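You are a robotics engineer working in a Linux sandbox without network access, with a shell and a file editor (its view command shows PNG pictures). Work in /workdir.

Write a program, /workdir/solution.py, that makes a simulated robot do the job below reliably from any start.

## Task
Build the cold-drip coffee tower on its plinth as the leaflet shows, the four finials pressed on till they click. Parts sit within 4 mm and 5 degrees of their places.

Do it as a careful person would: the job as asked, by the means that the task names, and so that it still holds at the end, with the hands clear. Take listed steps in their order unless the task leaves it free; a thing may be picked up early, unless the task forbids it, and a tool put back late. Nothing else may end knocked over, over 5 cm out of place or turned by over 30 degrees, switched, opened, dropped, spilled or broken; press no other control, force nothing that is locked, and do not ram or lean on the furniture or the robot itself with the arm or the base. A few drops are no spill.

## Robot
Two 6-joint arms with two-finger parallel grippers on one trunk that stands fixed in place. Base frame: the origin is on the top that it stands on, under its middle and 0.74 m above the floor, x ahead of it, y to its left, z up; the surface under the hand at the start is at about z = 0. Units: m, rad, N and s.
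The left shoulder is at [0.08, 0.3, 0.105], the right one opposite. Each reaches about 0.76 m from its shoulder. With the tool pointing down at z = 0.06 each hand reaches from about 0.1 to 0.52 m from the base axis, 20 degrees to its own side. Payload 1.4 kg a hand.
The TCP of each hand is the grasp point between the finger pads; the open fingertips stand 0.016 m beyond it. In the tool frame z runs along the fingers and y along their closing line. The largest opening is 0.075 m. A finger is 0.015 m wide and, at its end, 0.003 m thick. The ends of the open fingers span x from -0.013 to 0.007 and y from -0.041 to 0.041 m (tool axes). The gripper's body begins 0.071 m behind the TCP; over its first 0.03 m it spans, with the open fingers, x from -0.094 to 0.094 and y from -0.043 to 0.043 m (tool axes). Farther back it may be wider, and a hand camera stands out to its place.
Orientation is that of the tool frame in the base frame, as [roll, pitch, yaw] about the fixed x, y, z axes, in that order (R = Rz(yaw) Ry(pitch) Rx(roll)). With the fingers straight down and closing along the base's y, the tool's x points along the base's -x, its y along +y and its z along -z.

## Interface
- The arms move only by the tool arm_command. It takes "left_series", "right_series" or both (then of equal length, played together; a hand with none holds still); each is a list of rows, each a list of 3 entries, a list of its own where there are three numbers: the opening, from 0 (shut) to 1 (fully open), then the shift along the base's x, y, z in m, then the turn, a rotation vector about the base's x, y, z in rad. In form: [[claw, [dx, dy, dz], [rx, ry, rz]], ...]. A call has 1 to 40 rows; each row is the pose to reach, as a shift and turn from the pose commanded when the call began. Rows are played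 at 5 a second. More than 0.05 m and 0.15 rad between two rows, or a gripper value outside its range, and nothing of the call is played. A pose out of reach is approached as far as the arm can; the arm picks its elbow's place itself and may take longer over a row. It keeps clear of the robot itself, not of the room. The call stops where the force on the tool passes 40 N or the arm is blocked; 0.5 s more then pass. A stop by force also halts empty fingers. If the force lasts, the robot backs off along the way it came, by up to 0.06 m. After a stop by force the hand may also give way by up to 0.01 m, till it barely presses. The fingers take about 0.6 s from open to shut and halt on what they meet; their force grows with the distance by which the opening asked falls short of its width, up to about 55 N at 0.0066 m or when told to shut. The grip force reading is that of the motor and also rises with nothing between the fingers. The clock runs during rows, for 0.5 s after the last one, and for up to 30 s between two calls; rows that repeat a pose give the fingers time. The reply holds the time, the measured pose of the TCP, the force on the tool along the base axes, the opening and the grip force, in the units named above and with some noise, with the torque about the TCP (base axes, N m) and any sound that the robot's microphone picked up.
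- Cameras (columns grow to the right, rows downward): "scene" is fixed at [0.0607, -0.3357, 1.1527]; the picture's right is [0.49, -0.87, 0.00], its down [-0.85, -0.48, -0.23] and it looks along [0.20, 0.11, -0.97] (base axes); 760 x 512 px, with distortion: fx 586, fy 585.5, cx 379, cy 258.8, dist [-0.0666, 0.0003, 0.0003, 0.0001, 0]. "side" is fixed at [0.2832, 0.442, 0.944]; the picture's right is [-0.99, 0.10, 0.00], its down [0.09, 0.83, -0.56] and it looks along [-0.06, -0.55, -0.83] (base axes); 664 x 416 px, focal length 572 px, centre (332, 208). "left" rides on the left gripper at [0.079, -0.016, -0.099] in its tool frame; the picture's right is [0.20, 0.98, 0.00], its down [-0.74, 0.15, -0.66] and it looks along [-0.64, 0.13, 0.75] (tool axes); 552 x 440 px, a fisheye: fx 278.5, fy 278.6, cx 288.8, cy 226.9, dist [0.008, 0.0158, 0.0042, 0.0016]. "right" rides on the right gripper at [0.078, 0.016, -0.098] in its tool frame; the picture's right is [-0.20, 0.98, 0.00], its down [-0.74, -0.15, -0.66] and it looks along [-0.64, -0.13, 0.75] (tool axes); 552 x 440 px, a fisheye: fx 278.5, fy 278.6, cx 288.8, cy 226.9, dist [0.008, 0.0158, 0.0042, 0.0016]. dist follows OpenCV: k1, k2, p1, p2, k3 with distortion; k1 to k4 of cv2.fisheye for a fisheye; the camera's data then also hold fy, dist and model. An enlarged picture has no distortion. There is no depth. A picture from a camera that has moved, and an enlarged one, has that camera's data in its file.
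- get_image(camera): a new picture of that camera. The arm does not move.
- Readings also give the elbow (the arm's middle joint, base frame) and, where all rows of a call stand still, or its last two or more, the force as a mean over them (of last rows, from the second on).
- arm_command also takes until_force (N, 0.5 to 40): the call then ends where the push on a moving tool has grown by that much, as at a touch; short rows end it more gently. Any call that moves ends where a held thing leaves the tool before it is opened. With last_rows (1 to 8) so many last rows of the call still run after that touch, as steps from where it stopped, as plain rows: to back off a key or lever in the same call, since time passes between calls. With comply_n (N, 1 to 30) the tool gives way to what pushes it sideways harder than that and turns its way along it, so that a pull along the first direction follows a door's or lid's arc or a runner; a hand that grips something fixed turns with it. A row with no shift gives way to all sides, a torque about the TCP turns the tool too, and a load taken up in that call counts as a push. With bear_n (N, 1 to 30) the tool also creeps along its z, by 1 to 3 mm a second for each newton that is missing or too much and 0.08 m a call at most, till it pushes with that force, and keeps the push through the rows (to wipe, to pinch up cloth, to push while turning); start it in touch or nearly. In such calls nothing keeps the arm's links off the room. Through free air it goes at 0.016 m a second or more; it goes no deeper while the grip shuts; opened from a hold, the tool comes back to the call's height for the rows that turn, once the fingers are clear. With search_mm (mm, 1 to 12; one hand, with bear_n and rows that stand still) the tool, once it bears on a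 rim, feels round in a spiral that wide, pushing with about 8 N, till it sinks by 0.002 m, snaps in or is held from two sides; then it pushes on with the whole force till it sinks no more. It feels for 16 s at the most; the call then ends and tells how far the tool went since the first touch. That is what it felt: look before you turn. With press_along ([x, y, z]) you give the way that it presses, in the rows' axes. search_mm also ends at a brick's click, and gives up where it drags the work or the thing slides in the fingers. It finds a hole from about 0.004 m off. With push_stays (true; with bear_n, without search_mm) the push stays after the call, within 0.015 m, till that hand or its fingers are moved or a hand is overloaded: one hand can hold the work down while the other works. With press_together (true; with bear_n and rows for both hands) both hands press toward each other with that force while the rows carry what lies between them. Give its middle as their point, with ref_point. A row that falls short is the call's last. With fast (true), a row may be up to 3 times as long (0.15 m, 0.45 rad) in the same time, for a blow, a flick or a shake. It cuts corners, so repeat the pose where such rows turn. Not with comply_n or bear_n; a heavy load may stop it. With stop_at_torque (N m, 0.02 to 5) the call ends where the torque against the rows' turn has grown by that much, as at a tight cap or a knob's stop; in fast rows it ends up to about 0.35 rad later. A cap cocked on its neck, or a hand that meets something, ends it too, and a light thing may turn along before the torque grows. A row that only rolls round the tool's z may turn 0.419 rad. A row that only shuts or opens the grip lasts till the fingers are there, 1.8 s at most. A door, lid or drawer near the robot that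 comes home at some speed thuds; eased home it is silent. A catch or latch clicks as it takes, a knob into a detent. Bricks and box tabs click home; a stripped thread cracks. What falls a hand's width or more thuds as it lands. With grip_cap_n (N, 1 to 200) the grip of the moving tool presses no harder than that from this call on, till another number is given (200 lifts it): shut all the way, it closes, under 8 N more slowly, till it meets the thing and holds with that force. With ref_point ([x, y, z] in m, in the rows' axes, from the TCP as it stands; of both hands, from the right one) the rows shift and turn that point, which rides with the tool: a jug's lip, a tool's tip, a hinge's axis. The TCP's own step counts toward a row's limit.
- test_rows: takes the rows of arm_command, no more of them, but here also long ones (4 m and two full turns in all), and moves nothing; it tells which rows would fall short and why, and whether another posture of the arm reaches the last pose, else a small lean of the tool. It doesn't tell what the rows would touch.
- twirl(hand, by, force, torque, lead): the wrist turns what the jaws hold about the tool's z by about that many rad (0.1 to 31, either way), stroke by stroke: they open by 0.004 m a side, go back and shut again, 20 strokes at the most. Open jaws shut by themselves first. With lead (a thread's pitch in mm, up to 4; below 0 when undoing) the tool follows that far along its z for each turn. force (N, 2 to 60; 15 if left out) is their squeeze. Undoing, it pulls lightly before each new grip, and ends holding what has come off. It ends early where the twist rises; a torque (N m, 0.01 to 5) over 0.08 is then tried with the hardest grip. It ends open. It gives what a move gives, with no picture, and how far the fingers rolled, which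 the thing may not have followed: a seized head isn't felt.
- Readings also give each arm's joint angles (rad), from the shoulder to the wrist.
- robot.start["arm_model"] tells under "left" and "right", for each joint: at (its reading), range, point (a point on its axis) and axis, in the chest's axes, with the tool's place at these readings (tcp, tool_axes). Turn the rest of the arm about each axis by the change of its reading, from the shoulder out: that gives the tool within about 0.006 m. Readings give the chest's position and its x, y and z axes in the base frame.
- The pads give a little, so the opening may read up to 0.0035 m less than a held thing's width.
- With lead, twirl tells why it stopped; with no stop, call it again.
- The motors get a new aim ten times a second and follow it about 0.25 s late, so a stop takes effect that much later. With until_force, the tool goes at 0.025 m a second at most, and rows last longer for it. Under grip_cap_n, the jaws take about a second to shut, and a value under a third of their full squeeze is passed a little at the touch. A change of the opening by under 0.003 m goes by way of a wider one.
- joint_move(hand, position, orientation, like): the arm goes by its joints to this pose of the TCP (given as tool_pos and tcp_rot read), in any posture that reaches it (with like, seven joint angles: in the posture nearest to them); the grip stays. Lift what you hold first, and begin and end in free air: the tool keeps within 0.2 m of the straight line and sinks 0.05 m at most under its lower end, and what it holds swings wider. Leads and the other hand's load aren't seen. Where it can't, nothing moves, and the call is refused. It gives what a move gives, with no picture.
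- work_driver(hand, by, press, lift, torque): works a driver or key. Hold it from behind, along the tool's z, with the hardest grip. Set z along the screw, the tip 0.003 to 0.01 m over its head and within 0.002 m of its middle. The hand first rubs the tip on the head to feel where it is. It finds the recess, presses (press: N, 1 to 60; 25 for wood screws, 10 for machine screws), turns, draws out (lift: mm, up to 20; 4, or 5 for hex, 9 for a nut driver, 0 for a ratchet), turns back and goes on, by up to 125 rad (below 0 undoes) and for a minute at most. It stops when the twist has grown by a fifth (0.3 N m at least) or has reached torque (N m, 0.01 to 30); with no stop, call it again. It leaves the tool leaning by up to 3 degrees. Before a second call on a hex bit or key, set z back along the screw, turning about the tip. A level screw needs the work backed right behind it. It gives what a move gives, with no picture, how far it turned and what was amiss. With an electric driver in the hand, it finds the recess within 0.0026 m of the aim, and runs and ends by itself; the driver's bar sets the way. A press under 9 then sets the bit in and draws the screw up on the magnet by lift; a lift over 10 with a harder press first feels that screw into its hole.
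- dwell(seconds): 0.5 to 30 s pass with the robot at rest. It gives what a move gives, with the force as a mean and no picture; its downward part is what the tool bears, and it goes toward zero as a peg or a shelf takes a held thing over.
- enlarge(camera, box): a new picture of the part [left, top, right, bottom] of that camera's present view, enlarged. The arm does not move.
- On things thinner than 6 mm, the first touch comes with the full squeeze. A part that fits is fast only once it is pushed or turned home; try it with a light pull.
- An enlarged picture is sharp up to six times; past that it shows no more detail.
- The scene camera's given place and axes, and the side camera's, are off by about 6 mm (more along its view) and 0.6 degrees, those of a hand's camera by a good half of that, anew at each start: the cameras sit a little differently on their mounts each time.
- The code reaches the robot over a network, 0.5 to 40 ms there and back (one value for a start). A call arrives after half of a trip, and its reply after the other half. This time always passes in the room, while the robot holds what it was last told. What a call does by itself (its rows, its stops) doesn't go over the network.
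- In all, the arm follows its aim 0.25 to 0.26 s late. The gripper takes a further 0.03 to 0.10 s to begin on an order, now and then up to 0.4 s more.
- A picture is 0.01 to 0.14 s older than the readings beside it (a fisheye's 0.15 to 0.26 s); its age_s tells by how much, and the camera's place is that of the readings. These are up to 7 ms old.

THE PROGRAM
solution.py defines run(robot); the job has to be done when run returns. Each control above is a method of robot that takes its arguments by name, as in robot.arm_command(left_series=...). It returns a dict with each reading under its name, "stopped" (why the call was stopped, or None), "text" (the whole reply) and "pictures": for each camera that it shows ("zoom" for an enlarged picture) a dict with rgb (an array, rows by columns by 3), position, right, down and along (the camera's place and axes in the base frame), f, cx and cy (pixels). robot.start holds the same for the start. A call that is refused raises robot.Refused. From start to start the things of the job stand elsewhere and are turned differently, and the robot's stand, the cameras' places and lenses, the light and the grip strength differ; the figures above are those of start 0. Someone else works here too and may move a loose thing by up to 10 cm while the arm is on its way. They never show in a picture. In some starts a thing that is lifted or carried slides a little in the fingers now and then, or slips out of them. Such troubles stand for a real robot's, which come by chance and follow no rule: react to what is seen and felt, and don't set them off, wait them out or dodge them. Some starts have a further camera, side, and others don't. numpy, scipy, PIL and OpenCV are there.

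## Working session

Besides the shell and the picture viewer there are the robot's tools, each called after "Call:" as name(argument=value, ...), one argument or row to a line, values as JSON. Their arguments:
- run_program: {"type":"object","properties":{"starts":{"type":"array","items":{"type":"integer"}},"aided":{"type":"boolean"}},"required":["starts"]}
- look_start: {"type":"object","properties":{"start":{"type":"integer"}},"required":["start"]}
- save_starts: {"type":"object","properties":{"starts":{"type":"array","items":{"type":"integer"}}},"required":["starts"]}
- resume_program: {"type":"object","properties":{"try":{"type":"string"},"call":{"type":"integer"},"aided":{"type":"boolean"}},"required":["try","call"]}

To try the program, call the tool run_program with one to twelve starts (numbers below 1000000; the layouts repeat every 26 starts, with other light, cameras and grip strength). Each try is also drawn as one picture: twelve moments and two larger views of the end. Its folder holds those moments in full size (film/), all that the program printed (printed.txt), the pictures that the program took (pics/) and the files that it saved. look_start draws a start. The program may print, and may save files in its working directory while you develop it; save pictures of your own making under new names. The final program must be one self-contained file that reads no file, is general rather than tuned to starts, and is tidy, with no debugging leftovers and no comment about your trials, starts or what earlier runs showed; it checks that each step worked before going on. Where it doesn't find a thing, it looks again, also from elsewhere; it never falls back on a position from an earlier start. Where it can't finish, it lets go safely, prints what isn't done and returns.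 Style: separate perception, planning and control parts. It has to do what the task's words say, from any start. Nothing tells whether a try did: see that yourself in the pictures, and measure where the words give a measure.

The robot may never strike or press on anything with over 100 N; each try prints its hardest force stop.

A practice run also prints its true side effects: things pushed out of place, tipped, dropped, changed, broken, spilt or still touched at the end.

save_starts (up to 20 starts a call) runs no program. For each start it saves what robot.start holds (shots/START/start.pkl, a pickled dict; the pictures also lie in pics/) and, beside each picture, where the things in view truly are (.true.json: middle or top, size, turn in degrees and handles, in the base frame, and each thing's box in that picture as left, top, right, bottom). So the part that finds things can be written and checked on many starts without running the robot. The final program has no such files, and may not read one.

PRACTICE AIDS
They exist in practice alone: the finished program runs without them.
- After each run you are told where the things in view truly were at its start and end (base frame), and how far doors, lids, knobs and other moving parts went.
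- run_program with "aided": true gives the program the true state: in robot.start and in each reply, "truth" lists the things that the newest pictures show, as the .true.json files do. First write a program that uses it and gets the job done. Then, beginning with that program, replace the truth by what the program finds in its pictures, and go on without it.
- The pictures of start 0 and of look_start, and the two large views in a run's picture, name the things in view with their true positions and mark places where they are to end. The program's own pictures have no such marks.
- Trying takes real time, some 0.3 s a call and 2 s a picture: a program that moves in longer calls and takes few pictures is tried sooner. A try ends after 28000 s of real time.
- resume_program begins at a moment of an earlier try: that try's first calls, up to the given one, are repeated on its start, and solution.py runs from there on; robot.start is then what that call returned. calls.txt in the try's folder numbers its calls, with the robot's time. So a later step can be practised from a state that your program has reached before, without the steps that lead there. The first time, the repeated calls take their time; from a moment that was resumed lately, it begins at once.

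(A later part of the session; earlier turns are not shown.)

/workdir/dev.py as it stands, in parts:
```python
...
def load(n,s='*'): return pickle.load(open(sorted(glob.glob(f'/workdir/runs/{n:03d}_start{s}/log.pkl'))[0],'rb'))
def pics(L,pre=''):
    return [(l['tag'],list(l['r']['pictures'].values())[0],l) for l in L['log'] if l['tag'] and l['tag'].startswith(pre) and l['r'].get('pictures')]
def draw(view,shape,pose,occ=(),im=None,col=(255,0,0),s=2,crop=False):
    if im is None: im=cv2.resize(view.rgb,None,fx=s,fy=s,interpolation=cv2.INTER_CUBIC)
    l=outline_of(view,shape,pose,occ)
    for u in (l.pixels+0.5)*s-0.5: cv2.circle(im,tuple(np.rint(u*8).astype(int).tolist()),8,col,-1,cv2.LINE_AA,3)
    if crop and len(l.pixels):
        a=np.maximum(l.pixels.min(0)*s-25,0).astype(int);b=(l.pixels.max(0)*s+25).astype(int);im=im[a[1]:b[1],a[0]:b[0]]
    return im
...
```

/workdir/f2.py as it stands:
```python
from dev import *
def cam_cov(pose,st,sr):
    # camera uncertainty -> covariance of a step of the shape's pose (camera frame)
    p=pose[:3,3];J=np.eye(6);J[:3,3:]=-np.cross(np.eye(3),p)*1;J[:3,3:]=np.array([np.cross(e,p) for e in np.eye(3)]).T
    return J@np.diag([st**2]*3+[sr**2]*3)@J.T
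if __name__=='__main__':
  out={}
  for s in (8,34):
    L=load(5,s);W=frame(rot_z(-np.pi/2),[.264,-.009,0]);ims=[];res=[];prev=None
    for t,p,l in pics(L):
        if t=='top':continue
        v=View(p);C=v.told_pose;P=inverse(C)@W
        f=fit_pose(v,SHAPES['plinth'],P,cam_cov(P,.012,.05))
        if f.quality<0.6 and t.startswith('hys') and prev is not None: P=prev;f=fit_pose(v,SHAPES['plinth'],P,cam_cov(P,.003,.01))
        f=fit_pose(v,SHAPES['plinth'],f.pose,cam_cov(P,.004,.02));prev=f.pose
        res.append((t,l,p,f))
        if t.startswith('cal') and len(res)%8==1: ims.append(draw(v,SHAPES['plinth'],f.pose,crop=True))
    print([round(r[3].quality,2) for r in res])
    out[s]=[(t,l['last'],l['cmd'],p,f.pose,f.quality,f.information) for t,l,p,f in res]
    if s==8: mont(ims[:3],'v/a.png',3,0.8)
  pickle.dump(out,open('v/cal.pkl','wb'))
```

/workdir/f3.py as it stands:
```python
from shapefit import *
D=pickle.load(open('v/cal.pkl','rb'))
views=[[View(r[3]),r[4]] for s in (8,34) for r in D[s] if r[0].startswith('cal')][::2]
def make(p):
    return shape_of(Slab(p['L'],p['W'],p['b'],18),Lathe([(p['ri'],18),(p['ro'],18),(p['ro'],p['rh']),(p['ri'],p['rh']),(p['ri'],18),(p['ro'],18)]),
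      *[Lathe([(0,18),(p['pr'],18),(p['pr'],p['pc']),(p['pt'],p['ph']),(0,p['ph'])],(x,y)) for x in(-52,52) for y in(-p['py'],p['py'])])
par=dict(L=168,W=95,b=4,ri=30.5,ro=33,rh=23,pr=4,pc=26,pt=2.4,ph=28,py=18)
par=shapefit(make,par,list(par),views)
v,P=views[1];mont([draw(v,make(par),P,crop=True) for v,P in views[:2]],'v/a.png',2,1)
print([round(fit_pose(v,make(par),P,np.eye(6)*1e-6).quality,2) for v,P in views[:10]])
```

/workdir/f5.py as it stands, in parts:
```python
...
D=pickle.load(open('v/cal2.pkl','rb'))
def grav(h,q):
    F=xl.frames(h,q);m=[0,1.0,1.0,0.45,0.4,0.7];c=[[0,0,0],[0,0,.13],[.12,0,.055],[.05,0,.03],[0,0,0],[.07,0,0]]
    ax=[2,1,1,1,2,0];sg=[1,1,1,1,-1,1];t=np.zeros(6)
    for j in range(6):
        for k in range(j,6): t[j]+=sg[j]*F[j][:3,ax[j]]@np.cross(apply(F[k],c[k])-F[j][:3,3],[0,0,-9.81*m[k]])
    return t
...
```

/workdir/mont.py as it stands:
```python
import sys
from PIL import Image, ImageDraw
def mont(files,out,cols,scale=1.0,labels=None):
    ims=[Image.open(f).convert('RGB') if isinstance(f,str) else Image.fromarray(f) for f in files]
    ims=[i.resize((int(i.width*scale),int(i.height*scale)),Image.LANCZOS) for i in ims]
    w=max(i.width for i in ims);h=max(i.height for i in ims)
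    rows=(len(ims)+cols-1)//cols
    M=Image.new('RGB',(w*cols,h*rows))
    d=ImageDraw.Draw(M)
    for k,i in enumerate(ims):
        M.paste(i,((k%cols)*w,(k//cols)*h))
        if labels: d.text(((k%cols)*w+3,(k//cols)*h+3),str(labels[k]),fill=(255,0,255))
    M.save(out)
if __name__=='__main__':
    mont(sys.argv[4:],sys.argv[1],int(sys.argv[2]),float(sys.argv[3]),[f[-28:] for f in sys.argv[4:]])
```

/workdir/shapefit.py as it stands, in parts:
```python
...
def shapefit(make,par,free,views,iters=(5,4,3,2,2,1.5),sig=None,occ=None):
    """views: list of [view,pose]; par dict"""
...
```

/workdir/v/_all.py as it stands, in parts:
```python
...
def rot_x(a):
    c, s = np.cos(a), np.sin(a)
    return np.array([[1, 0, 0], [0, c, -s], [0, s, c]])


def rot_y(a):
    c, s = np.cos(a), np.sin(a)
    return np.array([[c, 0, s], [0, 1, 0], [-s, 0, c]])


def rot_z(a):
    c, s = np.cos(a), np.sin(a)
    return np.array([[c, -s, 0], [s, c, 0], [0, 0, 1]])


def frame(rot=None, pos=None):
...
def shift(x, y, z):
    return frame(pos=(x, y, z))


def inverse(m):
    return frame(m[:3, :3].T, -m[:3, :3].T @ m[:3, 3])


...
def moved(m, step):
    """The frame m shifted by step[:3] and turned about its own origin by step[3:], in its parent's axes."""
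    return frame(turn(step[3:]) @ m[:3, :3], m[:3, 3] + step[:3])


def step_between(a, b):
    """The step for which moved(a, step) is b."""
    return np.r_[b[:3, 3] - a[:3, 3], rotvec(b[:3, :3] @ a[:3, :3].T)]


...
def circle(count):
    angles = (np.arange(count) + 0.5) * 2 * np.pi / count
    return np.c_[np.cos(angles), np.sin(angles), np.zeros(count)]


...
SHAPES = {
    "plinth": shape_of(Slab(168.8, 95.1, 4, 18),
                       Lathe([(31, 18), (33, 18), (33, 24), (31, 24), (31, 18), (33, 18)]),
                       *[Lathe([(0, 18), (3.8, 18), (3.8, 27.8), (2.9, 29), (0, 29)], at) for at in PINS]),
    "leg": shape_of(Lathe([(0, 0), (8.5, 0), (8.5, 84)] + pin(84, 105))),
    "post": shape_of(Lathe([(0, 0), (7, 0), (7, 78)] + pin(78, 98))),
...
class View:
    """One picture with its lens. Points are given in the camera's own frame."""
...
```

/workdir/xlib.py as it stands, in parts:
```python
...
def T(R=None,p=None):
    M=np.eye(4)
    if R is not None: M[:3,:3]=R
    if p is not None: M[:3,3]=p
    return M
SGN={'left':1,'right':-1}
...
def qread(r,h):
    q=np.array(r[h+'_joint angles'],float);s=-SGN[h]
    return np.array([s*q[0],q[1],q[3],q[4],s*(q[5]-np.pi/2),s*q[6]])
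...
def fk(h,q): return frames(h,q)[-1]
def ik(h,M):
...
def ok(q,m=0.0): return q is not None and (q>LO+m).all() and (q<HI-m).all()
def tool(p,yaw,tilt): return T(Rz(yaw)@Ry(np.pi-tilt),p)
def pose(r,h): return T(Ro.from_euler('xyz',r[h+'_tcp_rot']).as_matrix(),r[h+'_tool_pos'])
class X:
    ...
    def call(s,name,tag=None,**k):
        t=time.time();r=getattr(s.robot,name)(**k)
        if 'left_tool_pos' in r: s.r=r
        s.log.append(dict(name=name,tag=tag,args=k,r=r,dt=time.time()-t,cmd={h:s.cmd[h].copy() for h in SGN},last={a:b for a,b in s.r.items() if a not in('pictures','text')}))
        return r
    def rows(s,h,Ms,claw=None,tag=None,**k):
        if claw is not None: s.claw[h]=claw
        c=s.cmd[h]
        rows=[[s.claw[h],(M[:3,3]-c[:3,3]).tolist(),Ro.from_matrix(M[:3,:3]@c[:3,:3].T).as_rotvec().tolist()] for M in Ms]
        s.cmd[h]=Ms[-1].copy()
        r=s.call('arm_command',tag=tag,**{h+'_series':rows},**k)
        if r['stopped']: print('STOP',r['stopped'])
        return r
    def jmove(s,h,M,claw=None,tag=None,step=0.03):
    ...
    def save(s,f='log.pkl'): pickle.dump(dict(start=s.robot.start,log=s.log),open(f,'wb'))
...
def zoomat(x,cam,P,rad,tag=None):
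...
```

```bash
cd /workdir; cat > f6.py <<'E'
from dev import *
from scipy.optimize import least_squares
exec(open('f5.py').read().split('for s in (8,34)')[0])
def fkx(h,q,g):
    b=[[0.06,0.3*xl.SGN[h],0.105],[.02,0,0],[0,0,.264],[.245,0,.06],[.074,0,0],[0,0,0]];R=[rot_z(q[0]),rot_y(q[1]),rot_y(q[2]-np.pi/2),rot_y(q[3]),rot_z(-q[4]),rot_x(q[5])];M=np.eye(4)
    for j in range(6): M=M@moved(shift(*b[j]),g[j])@frame(R[j])
    return M@frame(xl.TOOL,[.1663,0,-.044])
for s in (8,):
  for h in ('right','left'):
    R=[r for r in D[s] if r[0]=='hyspic '+h];mount=inverse(xl.pose(R[0][1],h))@View(R[0][3]).told_pose
    W0=None
    for r in R[::1 if h=='left' else 2]:
        q=xl.ik(h,xl.pose(r[1],h));W=xl.fk(h,q)@mount@r[4];W0=W if W0 is None else W0
        print(h,(q*1000).round(0)[:1],(step_between(W0,W)*1000).round(1),round(r[5],2))
for s in (8,34):
  for h in ('right','left'):
    R=[r for r in D[s] if r[0]=='cal '+h and r[5]>0.72]
    Q=[xl.ik(h,xl.pose(r[1],h)) for r in R];G=[grav(h,q) for q in Q]
    mount=inverse(xl.pose(R[0][1],h))@View(R[0][3]).told_pose
    E=[np.sign(xl.ik(h,r[2][h])-q) for r,q in zip(R,Q)]
    def res(x,mode,raw=False):
        W=frame(rot_z(-np.pi/2+x[2]),[.264+x[0],-.009+x[1],x[3]]);out=[]
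        for r,q,g,e in zip(R,Q,G,E):
            qq=q+x[4:10]+x[16:22]*g+x[22:28]*np.tanh(g/.05)+x[28:34]*e+('s' in mode)*(x[70:76]*np.sin(q)+x[76:82]*np.cos(q))+('2' in mode)*(x[82:88]*np.sin(2*q)+x[88:94]*np.cos(2*q))
            C=fkx(h,qq,x[34:70].reshape(6,6)*('g' in mode))@moved(mount,x[10:16]);out.append(step_between(W,C@r[4]))
        out=np.array(out)
        if raw: return out
        return np.r_[(out/([.0003]*3+[.002]*3)).ravel(),x[:4]/[.001,.001,.003,.001],x[4:10]/.05,x[10:13]/.004,x[13:16]/.008,x[16:22]/.02,x[22:34]/.02,x[34:70]/np.tile([.002]*3+[.01]*3,6),x[70:]/.02]
    for mode in ('g','s','s2','gs'):
        o=least_squares(res,np.zeros(94),args=(mode,),x_scale=0.01,max_nfev=5);x=o.x*1000
        print(s,h,len(R),'mode',mode,(res(o.x,mode,True).std(0)*1000).round(2),round(o.cost))
        if mode=='g' and s==8: print(x[34:70].reshape(6,6).round(1).ravel(),'\n off',x[4:10].round(1),'k',x[16:22].round(1),'bl',x[22:28].round(1),'dir',x[28:34].round(1))
E
python3 f6.py
```

```text
right [962.] [0. 0. 0. 0. 0. 0.] 0.89
right [969.] [ -3.1  -0.8   1.9 -14.6  10.4   4. ] 0.86
right [982.] [ -4.1  -1.1   1.2 -11.6  14.9   5.5] 0.85
right [993.] [ -4.9  -2.    1.1 -13.7  16.2   6.9] 0.83
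right [997.] [ -5.6  -2.4   2.2 -15.8  24.7  -0.1] 0.76
right [993.] [ -3.   -2.4   2.2 -13.4  13.9  -1.7] 0.8
right [980.] [-2.5 -1.7  1.9 -8.4 13.9  2.6] 0.82
right [969.] [-0.5 -0.6  0.6 -1.1  4.3  0.9] 0.82
right [956.] [ -1.   -0.8   2.2 -11.8   9.8  -2.2] 0.86
right [942.] [ 0.3 -0.2  1.5 -2.2  3.   4.9] 0.83
right [931.] [  0.6  -0.7   3.3 -16.1   8.6  -3.4] 0.9
right [920.] [  2.1  -0.1   2.9 -14.  -14.8  -5.9] 0.94
right [914.] [  1.8   0.1   2.9 -14.  -12.9  -4. ] 0.93
right [923.] [ -0.1   0.8   2.3 -16.6 -14.4   2.4] 0.94
right [934.] [ -0.8   0.1   2.6 -18.7   7.4   1.5] 0.91
right [949.] [-1.4  0.5  1.7 -9.3  5.4  6.9] 0.83
left [-974.] [0. 0. 0. 0. 0. 0.] 0.9
left [-964.] [ 1.  -0.5 -1.2 -9.3 -4.  -5. ] 0.88
left [-955.] [  1.6   0.1  -1.8 -11.3 -11.9  -4.9] 0.93
left [-942.] [  1.4   0.1  -1.8 -10.8 -12.4  -4.4] 0.92
left [-946.] [-0.4 -0.6  0.4  2.2 -9.  -4.8] 0.9
left [-954.] [  0.9  -2.   -1.3 -12.9 -14.6  -7.4] 0.93
left [-967.] [-0.3 -1.2  0.8  0.9 -5.7 -3.6] 0.89
left [-977.] [-0.6 -1.3  0.5 -4.   1.4 -5.2] 0.88
left [-989.] [-1.1 -1.1  0.4 -1.6 -0.6 -5.2] 0.88
left [-1002.] [-1.7 -1.5  0.3 -4.3  0.9 -5. ] 0.88
left [-1017.] [-1.4 -3.1  1.  -9.8  0.9 -2.8] 0.88
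left [-1027.] [ -2.1  -2.6  -0.7 -17.1  -1.2 -11.8] 0.89
left [-1022.] [-1.2 -0.7 -0.2 -4.5  2.2 -3.6] 0.88
left [-1011.] [-1.1 -0.5 -0.3 -3.5  1.3 -2.3] 0.87
left [-1002.] [  0.   -0.6  -1.3 -12.3  -4.7  -7. ] 0.91
left [-989.] [  0.3  -0.8  -1.3 -12.4  -4.   -6.2] 0.89
8 right 22 mode g [0.42 0.31 0.64 3.1  3.58 1.65] 178
[  8.2  -0.9  -2.9   8.2 -17.7  -0.5   3.3   0.1  -3.1  -1.1  -0.3  -0.5  -0.2   0.1  -1.    1.    0.7   5.9  -0.2   0.1  -0.1   0.1   0.3  -0.4  -1.4   0.1   0.1  -5.4   0.4   0.2  -1.3   0.6   0.1
   0.9  -1.6   0.2] 
 off [-11.6  -8.1  18.2   7.3  -4.3  23.2] k [ 0.   1.6 -1.9  3.5 20.8  0. ] bl [ 0.  -1.3  2.9 49.6  0.7  0. ] dir [-2.6 -0.5 -0.4 -0.4 -0.9 -0.1]
8 right 22 mode s [0.47 0.4  0.81 3.76 4.15 1.3 ] 267
8 right 22 mode s2 [0.44 0.41 0.76 3.82 4.13 1.38] 256
8 right 22 mode gs [0.4  0.32 0.56 3.31 3.48 1.24] 161
8 left 22 mode g [0.27 0.29 0.27 1.88 2.46 1.34] 65
[ -0.3  -0.5  -1.5  -6.2 -16.4  -0.3   1.5  -0.3  -1.5   2.6   0.1  -0.1   0.1  -0.3   0.5   0.1  -0.6   4.8  -1.5  -0.3  -0.4   0.4  -0.6  -1.4  -0.2  -0.3   0.4   1.1   0.    0.5   0.8   0.1   0.4
   1.3   4.4   0.5] 
 off [ -7.3   3.6 -15.9 -15.8 -12.3  32.4] k [-0.   1.2  2.9  7.7 28.1 -0. ] bl [ 0.   0.6 -2.5 12.3  1.3 -0. ] dir [-1.2 -1.  -0.5 -0.6  0.8 -0.3]
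8 left 22 mode s [0.53 0.44 0.47 2.67 2.5  2.09] 159
8 left 22 mode s2 [0.53 0.4  0.47 2.61 2.44 2.13] 152
8 left 22 mode gs [0.27 0.28 0.25 1.88 2.27 1.34] 62
34 right 20 mode g [0.62 0.4  0.7  3.78 4.71 2.81] 247
34 right 20 mode s [0.63 0.36 0.86 4.03 5.21 2.33] 301
34 right 20 mode s2 [0.61 0.36 0.81 4.08 5.27 2.24] 289
34 right 20 mode gs [0.59 0.37 0.67 3.81 4.54 2.38] 225
34 left 22 mode g [0.33 0.24 0.28 2.01 3.09 1.62] 80
34 left 22 mode s [0.49 0.4  0.44 2.81 3.1  2.04] 152
34 left 22 mode s2 [0.49 0.38 0.43 2.76 3.09 2.01] 146
34 left 22 mode gs [0.31 0.27 0.27 2.04 2.88 1.52] 75
```

```bash
cd /workdir; python3 - <<'E'
from dev import *
D=pickle.load(open('v/cal2.pkl','rb'))
R=[r for r in D[8] if r[0]=='hyspic right']
ims=[draw(View(r[3]),SHAPES['plinth'],r[4],s=2) for r in (R[8],R[22])]
mont([i[:700] for i in ims],'v/a.png',2,0.8);print(R[8][3]['f'],R[8][3]['cx'],R[8][3]['cy'],R[8][4][:3,3])
E
```

```text
432.7 280.1 443.8 [ 0.0105 -0.0707  0.2418]
```

View /workdir/v/a.png

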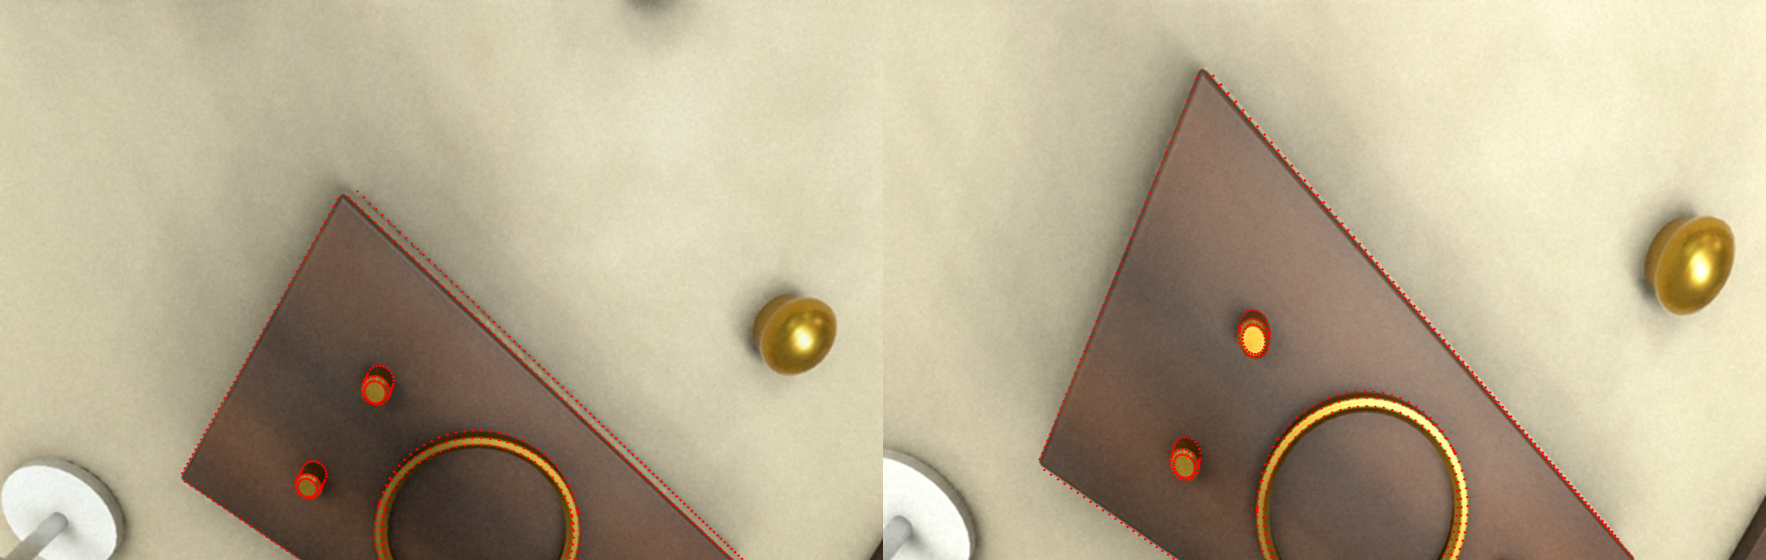

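```bash
cd /workdir
cat > e4.py <<'E'
def run(robot):
    x=X(robot);rng=np.random.default_rng(1);PL=np.array([0.264,-0.009,0.018]);tr=robot.start['truth']
    home={c:tool([0.30,0.35*SGN[c],0.25],0,0.7) for c in SGN}
    for c in SGN: x.jmove(c,home[c])
    for h in SGN:
        for claw in (0.0,0.3,0.65,1.0):
            x.rows(h,[x.cmd[h]]*5,claw=claw);x.call('enlarge',camera=h,box=[190,140,390,300],tag=f'fing {h}')
    h='right';M=tool(PL+[0.0,0.0,0.12],0.9,0.15);x.jmove(h,M);q=ik(h,M)
    for a in list(range(1,17))+list(range(15,-21,-1))+list(range(-19,1)):
        x.rows(h,[fk(h,q+a*0.0015*np.ones(6))],tag='fine')
    x.call('dwell',seconds=3,tag='fine')
    w=np.array([5,13,9,8,8,7])*1e-3
    for amp in (1.0,1.6):
      for k in range(14):
        qq=q+rng.normal(size=6)*0.005;n=6
        x.rows(h,[fk(h,qq+amp*w*(-1)**i*(1-i/n)) for i in range(n+1) for _ in range(2)],tag=f'dith{amp}')
    x.jmove(h,home[h])
    done=set()
    for t in tr[::-1]+[dict(name='finial',centre=[0.137,-0.074,0.012])]:
        c=np.array(t['centre']);n=t['name']
        if n in done: continue
        done.add(n)
        h='left' if c[1]>0.05 else 'right'
        b=np.array([0.06,0.3*SGN[h]]);d=c[:2]-b;yaw=np.arctan2(d[1],d[0]);d/=np.linalg.norm(d)
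        z=0.16 if h=='left' else 0.125
        for dy,tilt in ((0.0,0.6),(0.5,0.3),(-0.5,0.45)):
            M=tool([*c[:2],z],yaw+dy,tilt)
            if not ok(ik(h,M)): continue
            x.jmove(h,M);x.call('dwell',seconds=0.5)
            zoomat(x,h,c,0.07 if n in('tower shelf','wooden leg','brass post','valve needle') else 0.045,tag=f'near {n}')
        x.jmove(h,tool([*(b+0.25*d),0.22],yaw,0.7))
    x.save()
E
cat xlib.py e4.py > solution.py
```

```text
(no output)
```

Call:
run_program(
  starts=[34],
  aided=true,
)

```text
start 34: the program ran to its end; ended at 279 s after 221 calls; force stops 0; side effects: none; picture: runs/006_start34/film.png
truly, at the start (base frame, m): wooden leg middle [0.324, 0.356, 0.062], turned -78.0 degrees; brass post middle [0.377, 0.367, 0.058], turned -78.0 degrees; wooden leg middle [0.335, 0.305, 0.062], turned -78.0 degrees; brass post middle [0.388, 0.316, 0.058], turned -78.0 degrees; wooden leg middle [0.345, 0.254, 0.062], turned -78.0 degrees; brass post middle [0.398, 0.265, 0.058], turned -78.0 degrees; wooden leg middle [0.356, 0.203, 0.062], turned -78.0 degrees; brass post middle [0.409, 0.214, 0.058], turned -78.0 degrees; tower shelf middle [0.206, 0.157, 0.005], turned 30.0 degrees; tower shelf middle [0.187, 0.34, 0.005], turned -54.0 degrees; carafe middle [0.277, -0.324, 0.031], turned 50.0 degrees; narrow coffee cylinder middle [0.39, 0.07, 0.033], turned -130.0 degrees; wide water flask middle [0.397, -0.238, 0.036], turned 91.0 degrees; drip filter middle [0.36, -0.123, 0.03], turned 21.0 degrees; valve needle middle [0.393, 0.158, 0.057], turned -78.0 degrees; flask lid middle [0.452, -0.151, 0.012], turned -131.0 degrees
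truly, at the end (base frame, m): wooden leg middle [0.324, 0.356, 0.062], turned -78.0 degrees; brass post middle [0.377, 0.367, 0.058], turned -78.0 degrees; wooden leg middle [0.335, 0.305, 0.062], turned -78.0 degrees; brass post middle [0.388, 0.316, 0.058], turned -78.0 degrees; wooden leg middle [0.345, 0.254, 0.062], turned -78.0 degrees; brass post middle [0.398, 0.265, 0.058], turned -78.0 degrees; wooden leg middle [0.356, 0.203, 0.062], turned -78.0 degrees; brass post middle [0.409, 0.214, 0.058], turned -78.0 degrees; tower shelf middle [0.206, 0.157, 0.005], turned 30.0 degrees; tower shelf middle [0.187, 0.34, 0.005], turned -54.0 degrees; carafe middle [0.277, -0.324, 0.031], turned 50.0 degrees; narrow coffee cylinder middle [0.39, 0.07, 0.033], turned -130.0 degrees; wide water flask middle [0.397, -0.238, 0.036], turned 91.0 degrees; drip filter middle [0.36, -0.123, 0.03], turned 21.0 degrees; valve needle middle [0.393, 0.158, 0.057], turned -78.0 degrees; flask lid middle [0.452, -0.151, 0.012], turned -131.0 degrees
```

```bash
cd /workdir; python3 - <<'E'
from dev import *
L=load(6);h='right'
A=np.array([[xl.ik(h,l['cmd'][h]),xl.ik(h,xl.pose(l['r'],h))] for l in L['log'] if l['tag']=='fine'])*1000
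im=np.full((620,1500,3),255,np.uint8)
for j in range(6):
    c=A[:,0,j]-A[-1,0,j];q=A[:,1,j]-A[-1,0,j];o=np.array([250+500*(j%3),155+310*(j//3)])
    P=(np.c_[c*7,-q*5]+o).astype(int);cv2.line(im,tuple((o+[-210,150]).tolist()),tuple((o+[210,-150]).tolist()),(200,200,200))
    cv2.polylines(im,[P],False,(0,0,255))
    for p in P: cv2.circle(im,tuple(p.tolist()),2,(0,0,0),-1)
cv2.imwrite('v/a.png',im)
for t in('dith1.0','dith1.6'):
    E=np.array([xl.ik(h,xl.pose(l['r'],h))-xl.ik(h,l['cmd'][h]) for l in L['log'] if l['tag']==t])*1000;print(t,E.mean(0).round(1),E.std(0).round(1))
print(A[-1,1]-A[-2,1])
E
```

```text
dith1.0 [ 1.1  3.5  3.4 -0.   2.9 -0.1] [1.9 2.6 3.8 2.1 2.3 2.3]
dith1.6 [ 0.6  4.3  3.   0.7  2.1 -1.5] [2.3 2.  4.2 2.3 1.1 1.7]
[ 0.1731  1.7058 -1.5009  1.7936 -0.0688  0.1876]
```

View /workdir/v/a.png

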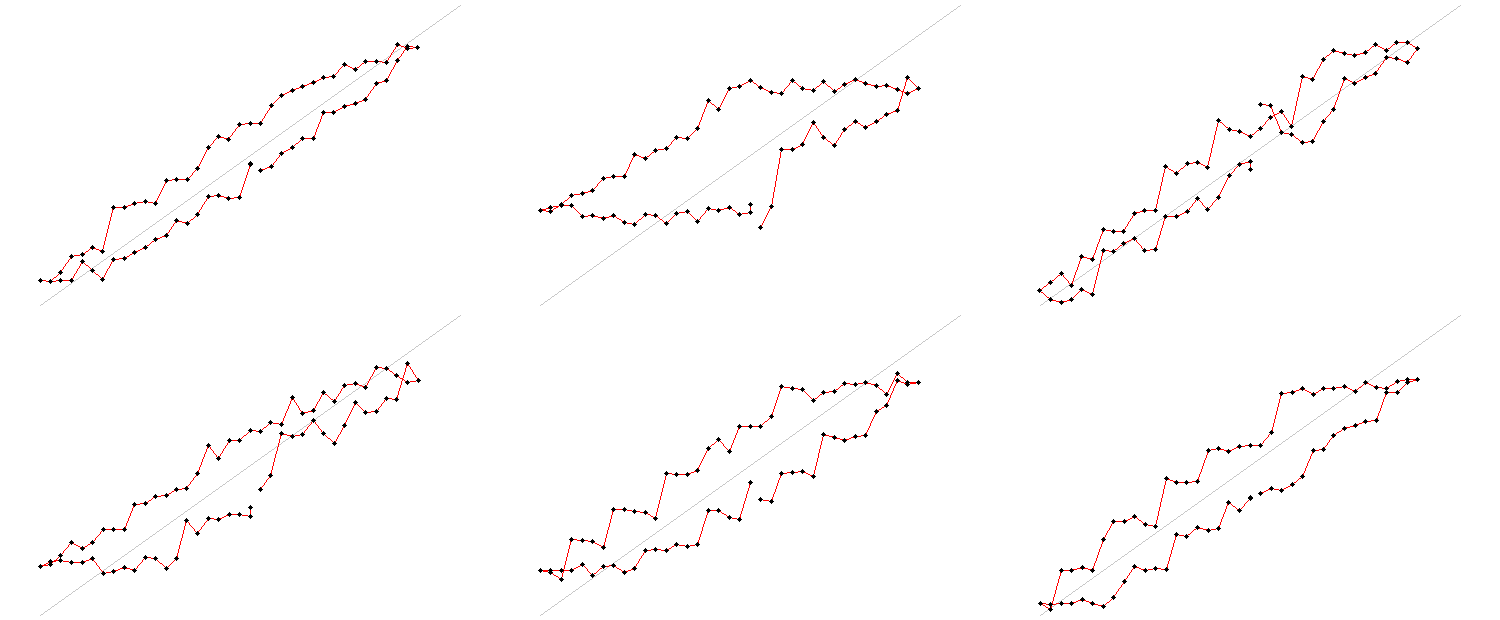

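```bash
cd /workdir
cat > e5.py <<'E'
def run(robot):
    x=X(robot);rng=np.random.default_rng(1);PL=np.array([0.264,-0.009,0.018])
    home={c:tool([0.30,0.35*SGN[c],0.25],0,0.7) for c in SGN}
    for c in SGN: x.jmove(c,home[c])
    h='right';M=tool(PL+[0.0,0.0,0.12],0.9,0.15);x.jmove(h,M);q=ik(h,M)
    s=np.array([1,1,1,-1,1,1]);w=np.array([5,13,9,8,8,7])*1e-3
    for name,prof in (('a',[-.03,-.03,0,0]),('b',[-.03,-.03,-.02,-.01,0,0]),('c',[-.06,-.06,-.03,0,0]),('d',[-.06,-.06,-.045,-.03,-.015,0,0])):
      for k in range(14):
        qq=q+s*0.001*k
        x.rows(h,[fk(h,qq+s*a) for a in prof],tag=name)
    for k in range(4): x.call('dwell',seconds=0.5,tag='rest');x.call('get_image',camera=h,tag='restpic')
    for name,amp in (('p',0.012),('q',0.02)):
      x.rows(h,[fk(h,q)]*2)
      for k in range(16):
        sg=1 if k<8 else -1;qq=ik(h,pose(x.r,h))
        x.rows(h,[fk(h,qq+sg*(0.3*w+amp*w/.008*0.8)),fk(h,qq)],tag=name)
    x.save()
E
cat xlib.py e5.py > solution.py
cat > f7.py <<'E'
from shapefit import *
from f2 import cam_cov
NM={'wooden leg':'leg','brass post':'post','tower shelf':'shelf','carafe':'carafe','narrow coffee cylinder':'cylinder','wide water flask':'flask','drip filter':'filter','valve needle':'needle','flask lid':'lid','finial':'finial'}
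L=load(6);tr={t['name']:t for t in L['start']['truth']};tr['finial']=dict(centre=[0.137,-0.074,0.012],yaw=0,foot_top_z=[0,0])
tr['wooden leg']=[t for t in L['start']['truth'] if t['name']=='wooden leg'][-1]
P=pics(L,'near');print([(i,t[5:],round(p['f'])) for i,(t,p,l) in enumerate(P)])
mont([p['rgb'][::-1,::-1] for t,p,l in P if t[5:] in('finial','carafe','flask lid','narrow coffee cylinder')],'v/a.png',4,0.7)
E
python3 f7.py
```

```text
[(0, 'flask lid', 737), (1, 'flask lid', 856), (2, 'flask lid', 776), (3, 'valve needle', 432), (4, 'valve needle', 470), (5, 'valve needle', 440), (6, 'drip filter', 677), (7, 'drip filter', 806), (8, 'drip filter', 739), (9, 'wide water flask', 674), (10, 'wide water flask', 788), (11, 'wide water flask', 717), (12, 'narrow coffee cylinder', 771), (13, 'narrow coffee cylinder', 889), (14, 'narrow coffee cylinder', 807), (15, 'carafe', 672), (16, 'carafe', 793), (17, 'carafe', 744), (18, 'tower shelf', 521), (19, 'tower shelf', 583), (20, 'tower shelf', 562), (21, 'brass post', 424), (22, 'brass post', 465), (23, 'brass post', 438), (24, 'wooden leg', 415), (25, 'wooden leg', 461), (26, 'wooden leg', 432), (27, 'finial', 712), (28, 'finial', 846), (29, 'finial', 781)]
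```

Call:
run_program(
  starts=[8],
  aided=true,
)

```text
start 8: the program ran to its end; ended at 137 s after 101 calls; force stops 0; side effects: none; picture: runs/007_start8/film.png
truly, at the start (base frame, m): wooden leg middle [0.324, 0.356, 0.062], turned -78.0 degrees; brass post middle [0.377, 0.367, 0.058], turned -78.0 degrees; wooden leg middle [0.335, 0.305, 0.062], turned -78.0 degrees; brass post middle [0.388, 0.316, 0.058], turned -78.0 degrees; wooden leg middle [0.345, 0.254, 0.062], turned -78.0 degrees; brass post middle [0.398, 0.265, 0.058], turned -78.0 degrees; wooden leg middle [0.356, 0.203, 0.062], turned -78.0 degrees; brass post middle [0.409, 0.214, 0.058], turned -78.0 degrees; tower shelf middle [0.206, 0.157, 0.005], turned 30.0 degrees; tower shelf middle [0.187, 0.34, 0.005], turned -54.0 degrees; carafe middle [0.277, -0.324, 0.031], turned 50.0 degrees; narrow coffee cylinder middle [0.39, 0.07, 0.033], turned -130.0 degrees; wide water flask middle [0.397, -0.238, 0.036], turned 91.0 degrees; drip filter middle [0.36, -0.123, 0.03], turned 21.0 degrees; valve needle middle [0.393, 0.158, 0.057], turned -78.0 degrees; flask lid middle [0.452, -0.151, 0.012], turned -131.0 degrees
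truly, at the end (base frame, m): wooden leg middle [0.324, 0.356, 0.062], turned -78.0 degrees; brass post middle [0.377, 0.367, 0.058], turned -78.0 degrees; wooden leg middle [0.335, 0.305, 0.062], turned -78.0 degrees; brass post middle [0.388, 0.316, 0.058], turned -78.0 degrees; wooden leg middle [0.345, 0.254, 0.062], turned -78.0 degrees; brass post middle [0.398, 0.265, 0.058], turned -78.0 degrees; wooden leg middle [0.356, 0.203, 0.062], turned -78.0 degrees; brass post middle [0.409, 0.214, 0.058], turned -78.0 degrees; tower shelf middle [0.206, 0.157, 0.005], turned 30.0 degrees; tower shelf middle [0.187, 0.34, 0.005], turned -54.0 degrees; carafe middle [0.277, -0.324, 0.031], turned 50.0 degrees; narrow coffee cylinder middle [0.39, 0.07, 0.033], turned -130.0 degrees; wide water flask middle [0.397, -0.238, 0.036], turned 91.0 degrees; drip filter middle [0.36, -0.123, 0.03], turned 21.0 degrees; valve needle middle [0.393, 0.158, 0.057], turned -78.0 degrees; flask lid middle [0.452, -0.151, 0.012], turned -131.0 degrees
```

```bash
cd /workdir; python3 - <<'E'
from dev import *
L=load(7);h='right'
for t in 'abcd':
    E=np.array([xl.qread(l['r'],h)-xl.ik(h,l['cmd'][h]) for l in L['log'] if l['tag']==t])*1000;print(t,E.mean(0).round(1),E.std(0).round(1))
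    if t=='c': print(E.T.round(0))
for l in L['log']:
    if l['tag']=='rest': print(xl.qread(l['r'],h),l['r']['right_tool_pos'],l['r']['right_tcp_rot'])
    if l['tag']=='restpic': p=l['r']['pictures'][h];print(p['position'],p['along'])
for t in 'pq':
    E=np.array([xl.qread(l['r'],h) for l in L['log'] if l['tag']==t])*1000;print(t,np.diff(E,axis=0).T.round(0))
E
```

```text
a [ -5.8 -13.5  -7.8   6.1  -6.2  -5.7] [1.5 1.7 4.4 3.8 1.9 2.4]
b [ -2.3 -12.5  -4.2   5.1  -6.9  -3. ] [1.9 2.3 3.4 2.7 2.6 2.3]
c [ -0.8 -16.6  -0.9   4.   -7.9  -1.3] [1.5 3.2 4.4 3.1 2.4 2.4]
[[  2.  -1.  -3.  -3.  -0.  -1.  -2.  -0.   1.   2.  -1.  -0.   1.  -0.]
 [-18. -13.  -9. -15. -18. -19. -20. -18. -15. -13. -19. -20. -16. -20.]
 [ -1.   2. -11.  -4.   1.  -2.   6.  -2.   2.  -4.   3.  -3.  -4.   6.]
 [  4.   3.  11.   3.   3.   5.   1.   6.   0.   6.   2.   6.   5.  -2.]
 [ -3.  -6. -12.  -9.  -9.  -8.  -9.  -6.  -4.  -7. -11.  -9.  -8.  -7.]
 [ -2.   1.  -6.  -3.  -1.  -3.  -4.   0.   2.   1.  -1.  -1.  -5.   1.]]
d [  0.  -17.1   4.1   0.7  -7.7   0.4] [1.6 2.9 4.4 3.3 2.2 2. ]
[0.969  0.351  1.356  1.283  0.0092 0.066 ] [0.2598, -0.0069, 0.1351] [3.142, 0.152, -2.241]
[ 0.1893 -0.0692  0.2209] [ 0.569   0.5063 -0.648 ]
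[0.969  0.351  1.356  1.283  0.0092 0.066 ] [0.2598, -0.0069, 0.1351] [3.142, 0.152, -2.241]
[ 0.1893 -0.0692  0.2209] [ 0.5688  0.5062 -0.6482]
[0.969  0.351  1.356  1.283  0.0102 0.066 ] [0.2597, -0.0069, 0.135] [3.142, 0.152, -2.241]
[ 0.1892 -0.0692  0.2208] [ 0.5687  0.5062 -0.6484]
[0.969  0.351  1.358  1.283  0.0102 0.066 ] [0.2597, -0.0069, 0.1349] [3.142, 0.152, -2.241]
[ 0.1892 -0.0692  0.2208] [ 0.5686  0.5061 -0.6485]
p [[  7.   5.   0.   5.   7.   4.   7.   1.   4.   0.   2.   1.   2.   0.   2.]
 [  0.   0.   2.   1.   0.   0.   0.  -1.  -9.  -2.  -5.  -2.  -7.   0.  -3.]
 [  9.  10.   6.   5.   5.   2.   7.   3.   7.   0.   2.   2.   5.   0.   2.]
 [ -1.  -4.  -2.   0.  -3.   0.  -2.  -3. -11.  -5. -11.  -5. -10.  -6.  -8.]
 [  2.   3.  -2.   4.   5.   7.   2.   1.   0.  -1.   1.   0.   0.   0.   0.]
 [  6.   3.   9.   8.   7.   9.   4.   3.   4.   0.   0.   3.   0.   0.   2.]]
q [[  5.   9.   1.   9.   7.   5.   6.   3.   2.   2.   0.   1.   2.   2.   3.]
 [  2.   0.   2.   3.   0.   5.   6. -11.  -7.  -7. -10.  -7.  -9.  -5.  -4.]
 [ 20.  20.  16.  16.  14.   5.  12.   4.   2.   3.   0.   0.   2.   2.   0.]
 [ -4.  -7.   0.  -2.  -3.   2.   0. -11. -12.  -9. -12. -10. -11.  -7.  -9.]
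 [  7.   5.   5.   5.   7.   7.   4.  -4.  -5.  -3.   1.  -1.   0.   0.   1.]
 [ 13.  10.   7.  10.  11.   9.  10.   2.   0.   2.   0.   1.   4.   3.   4.]]
```

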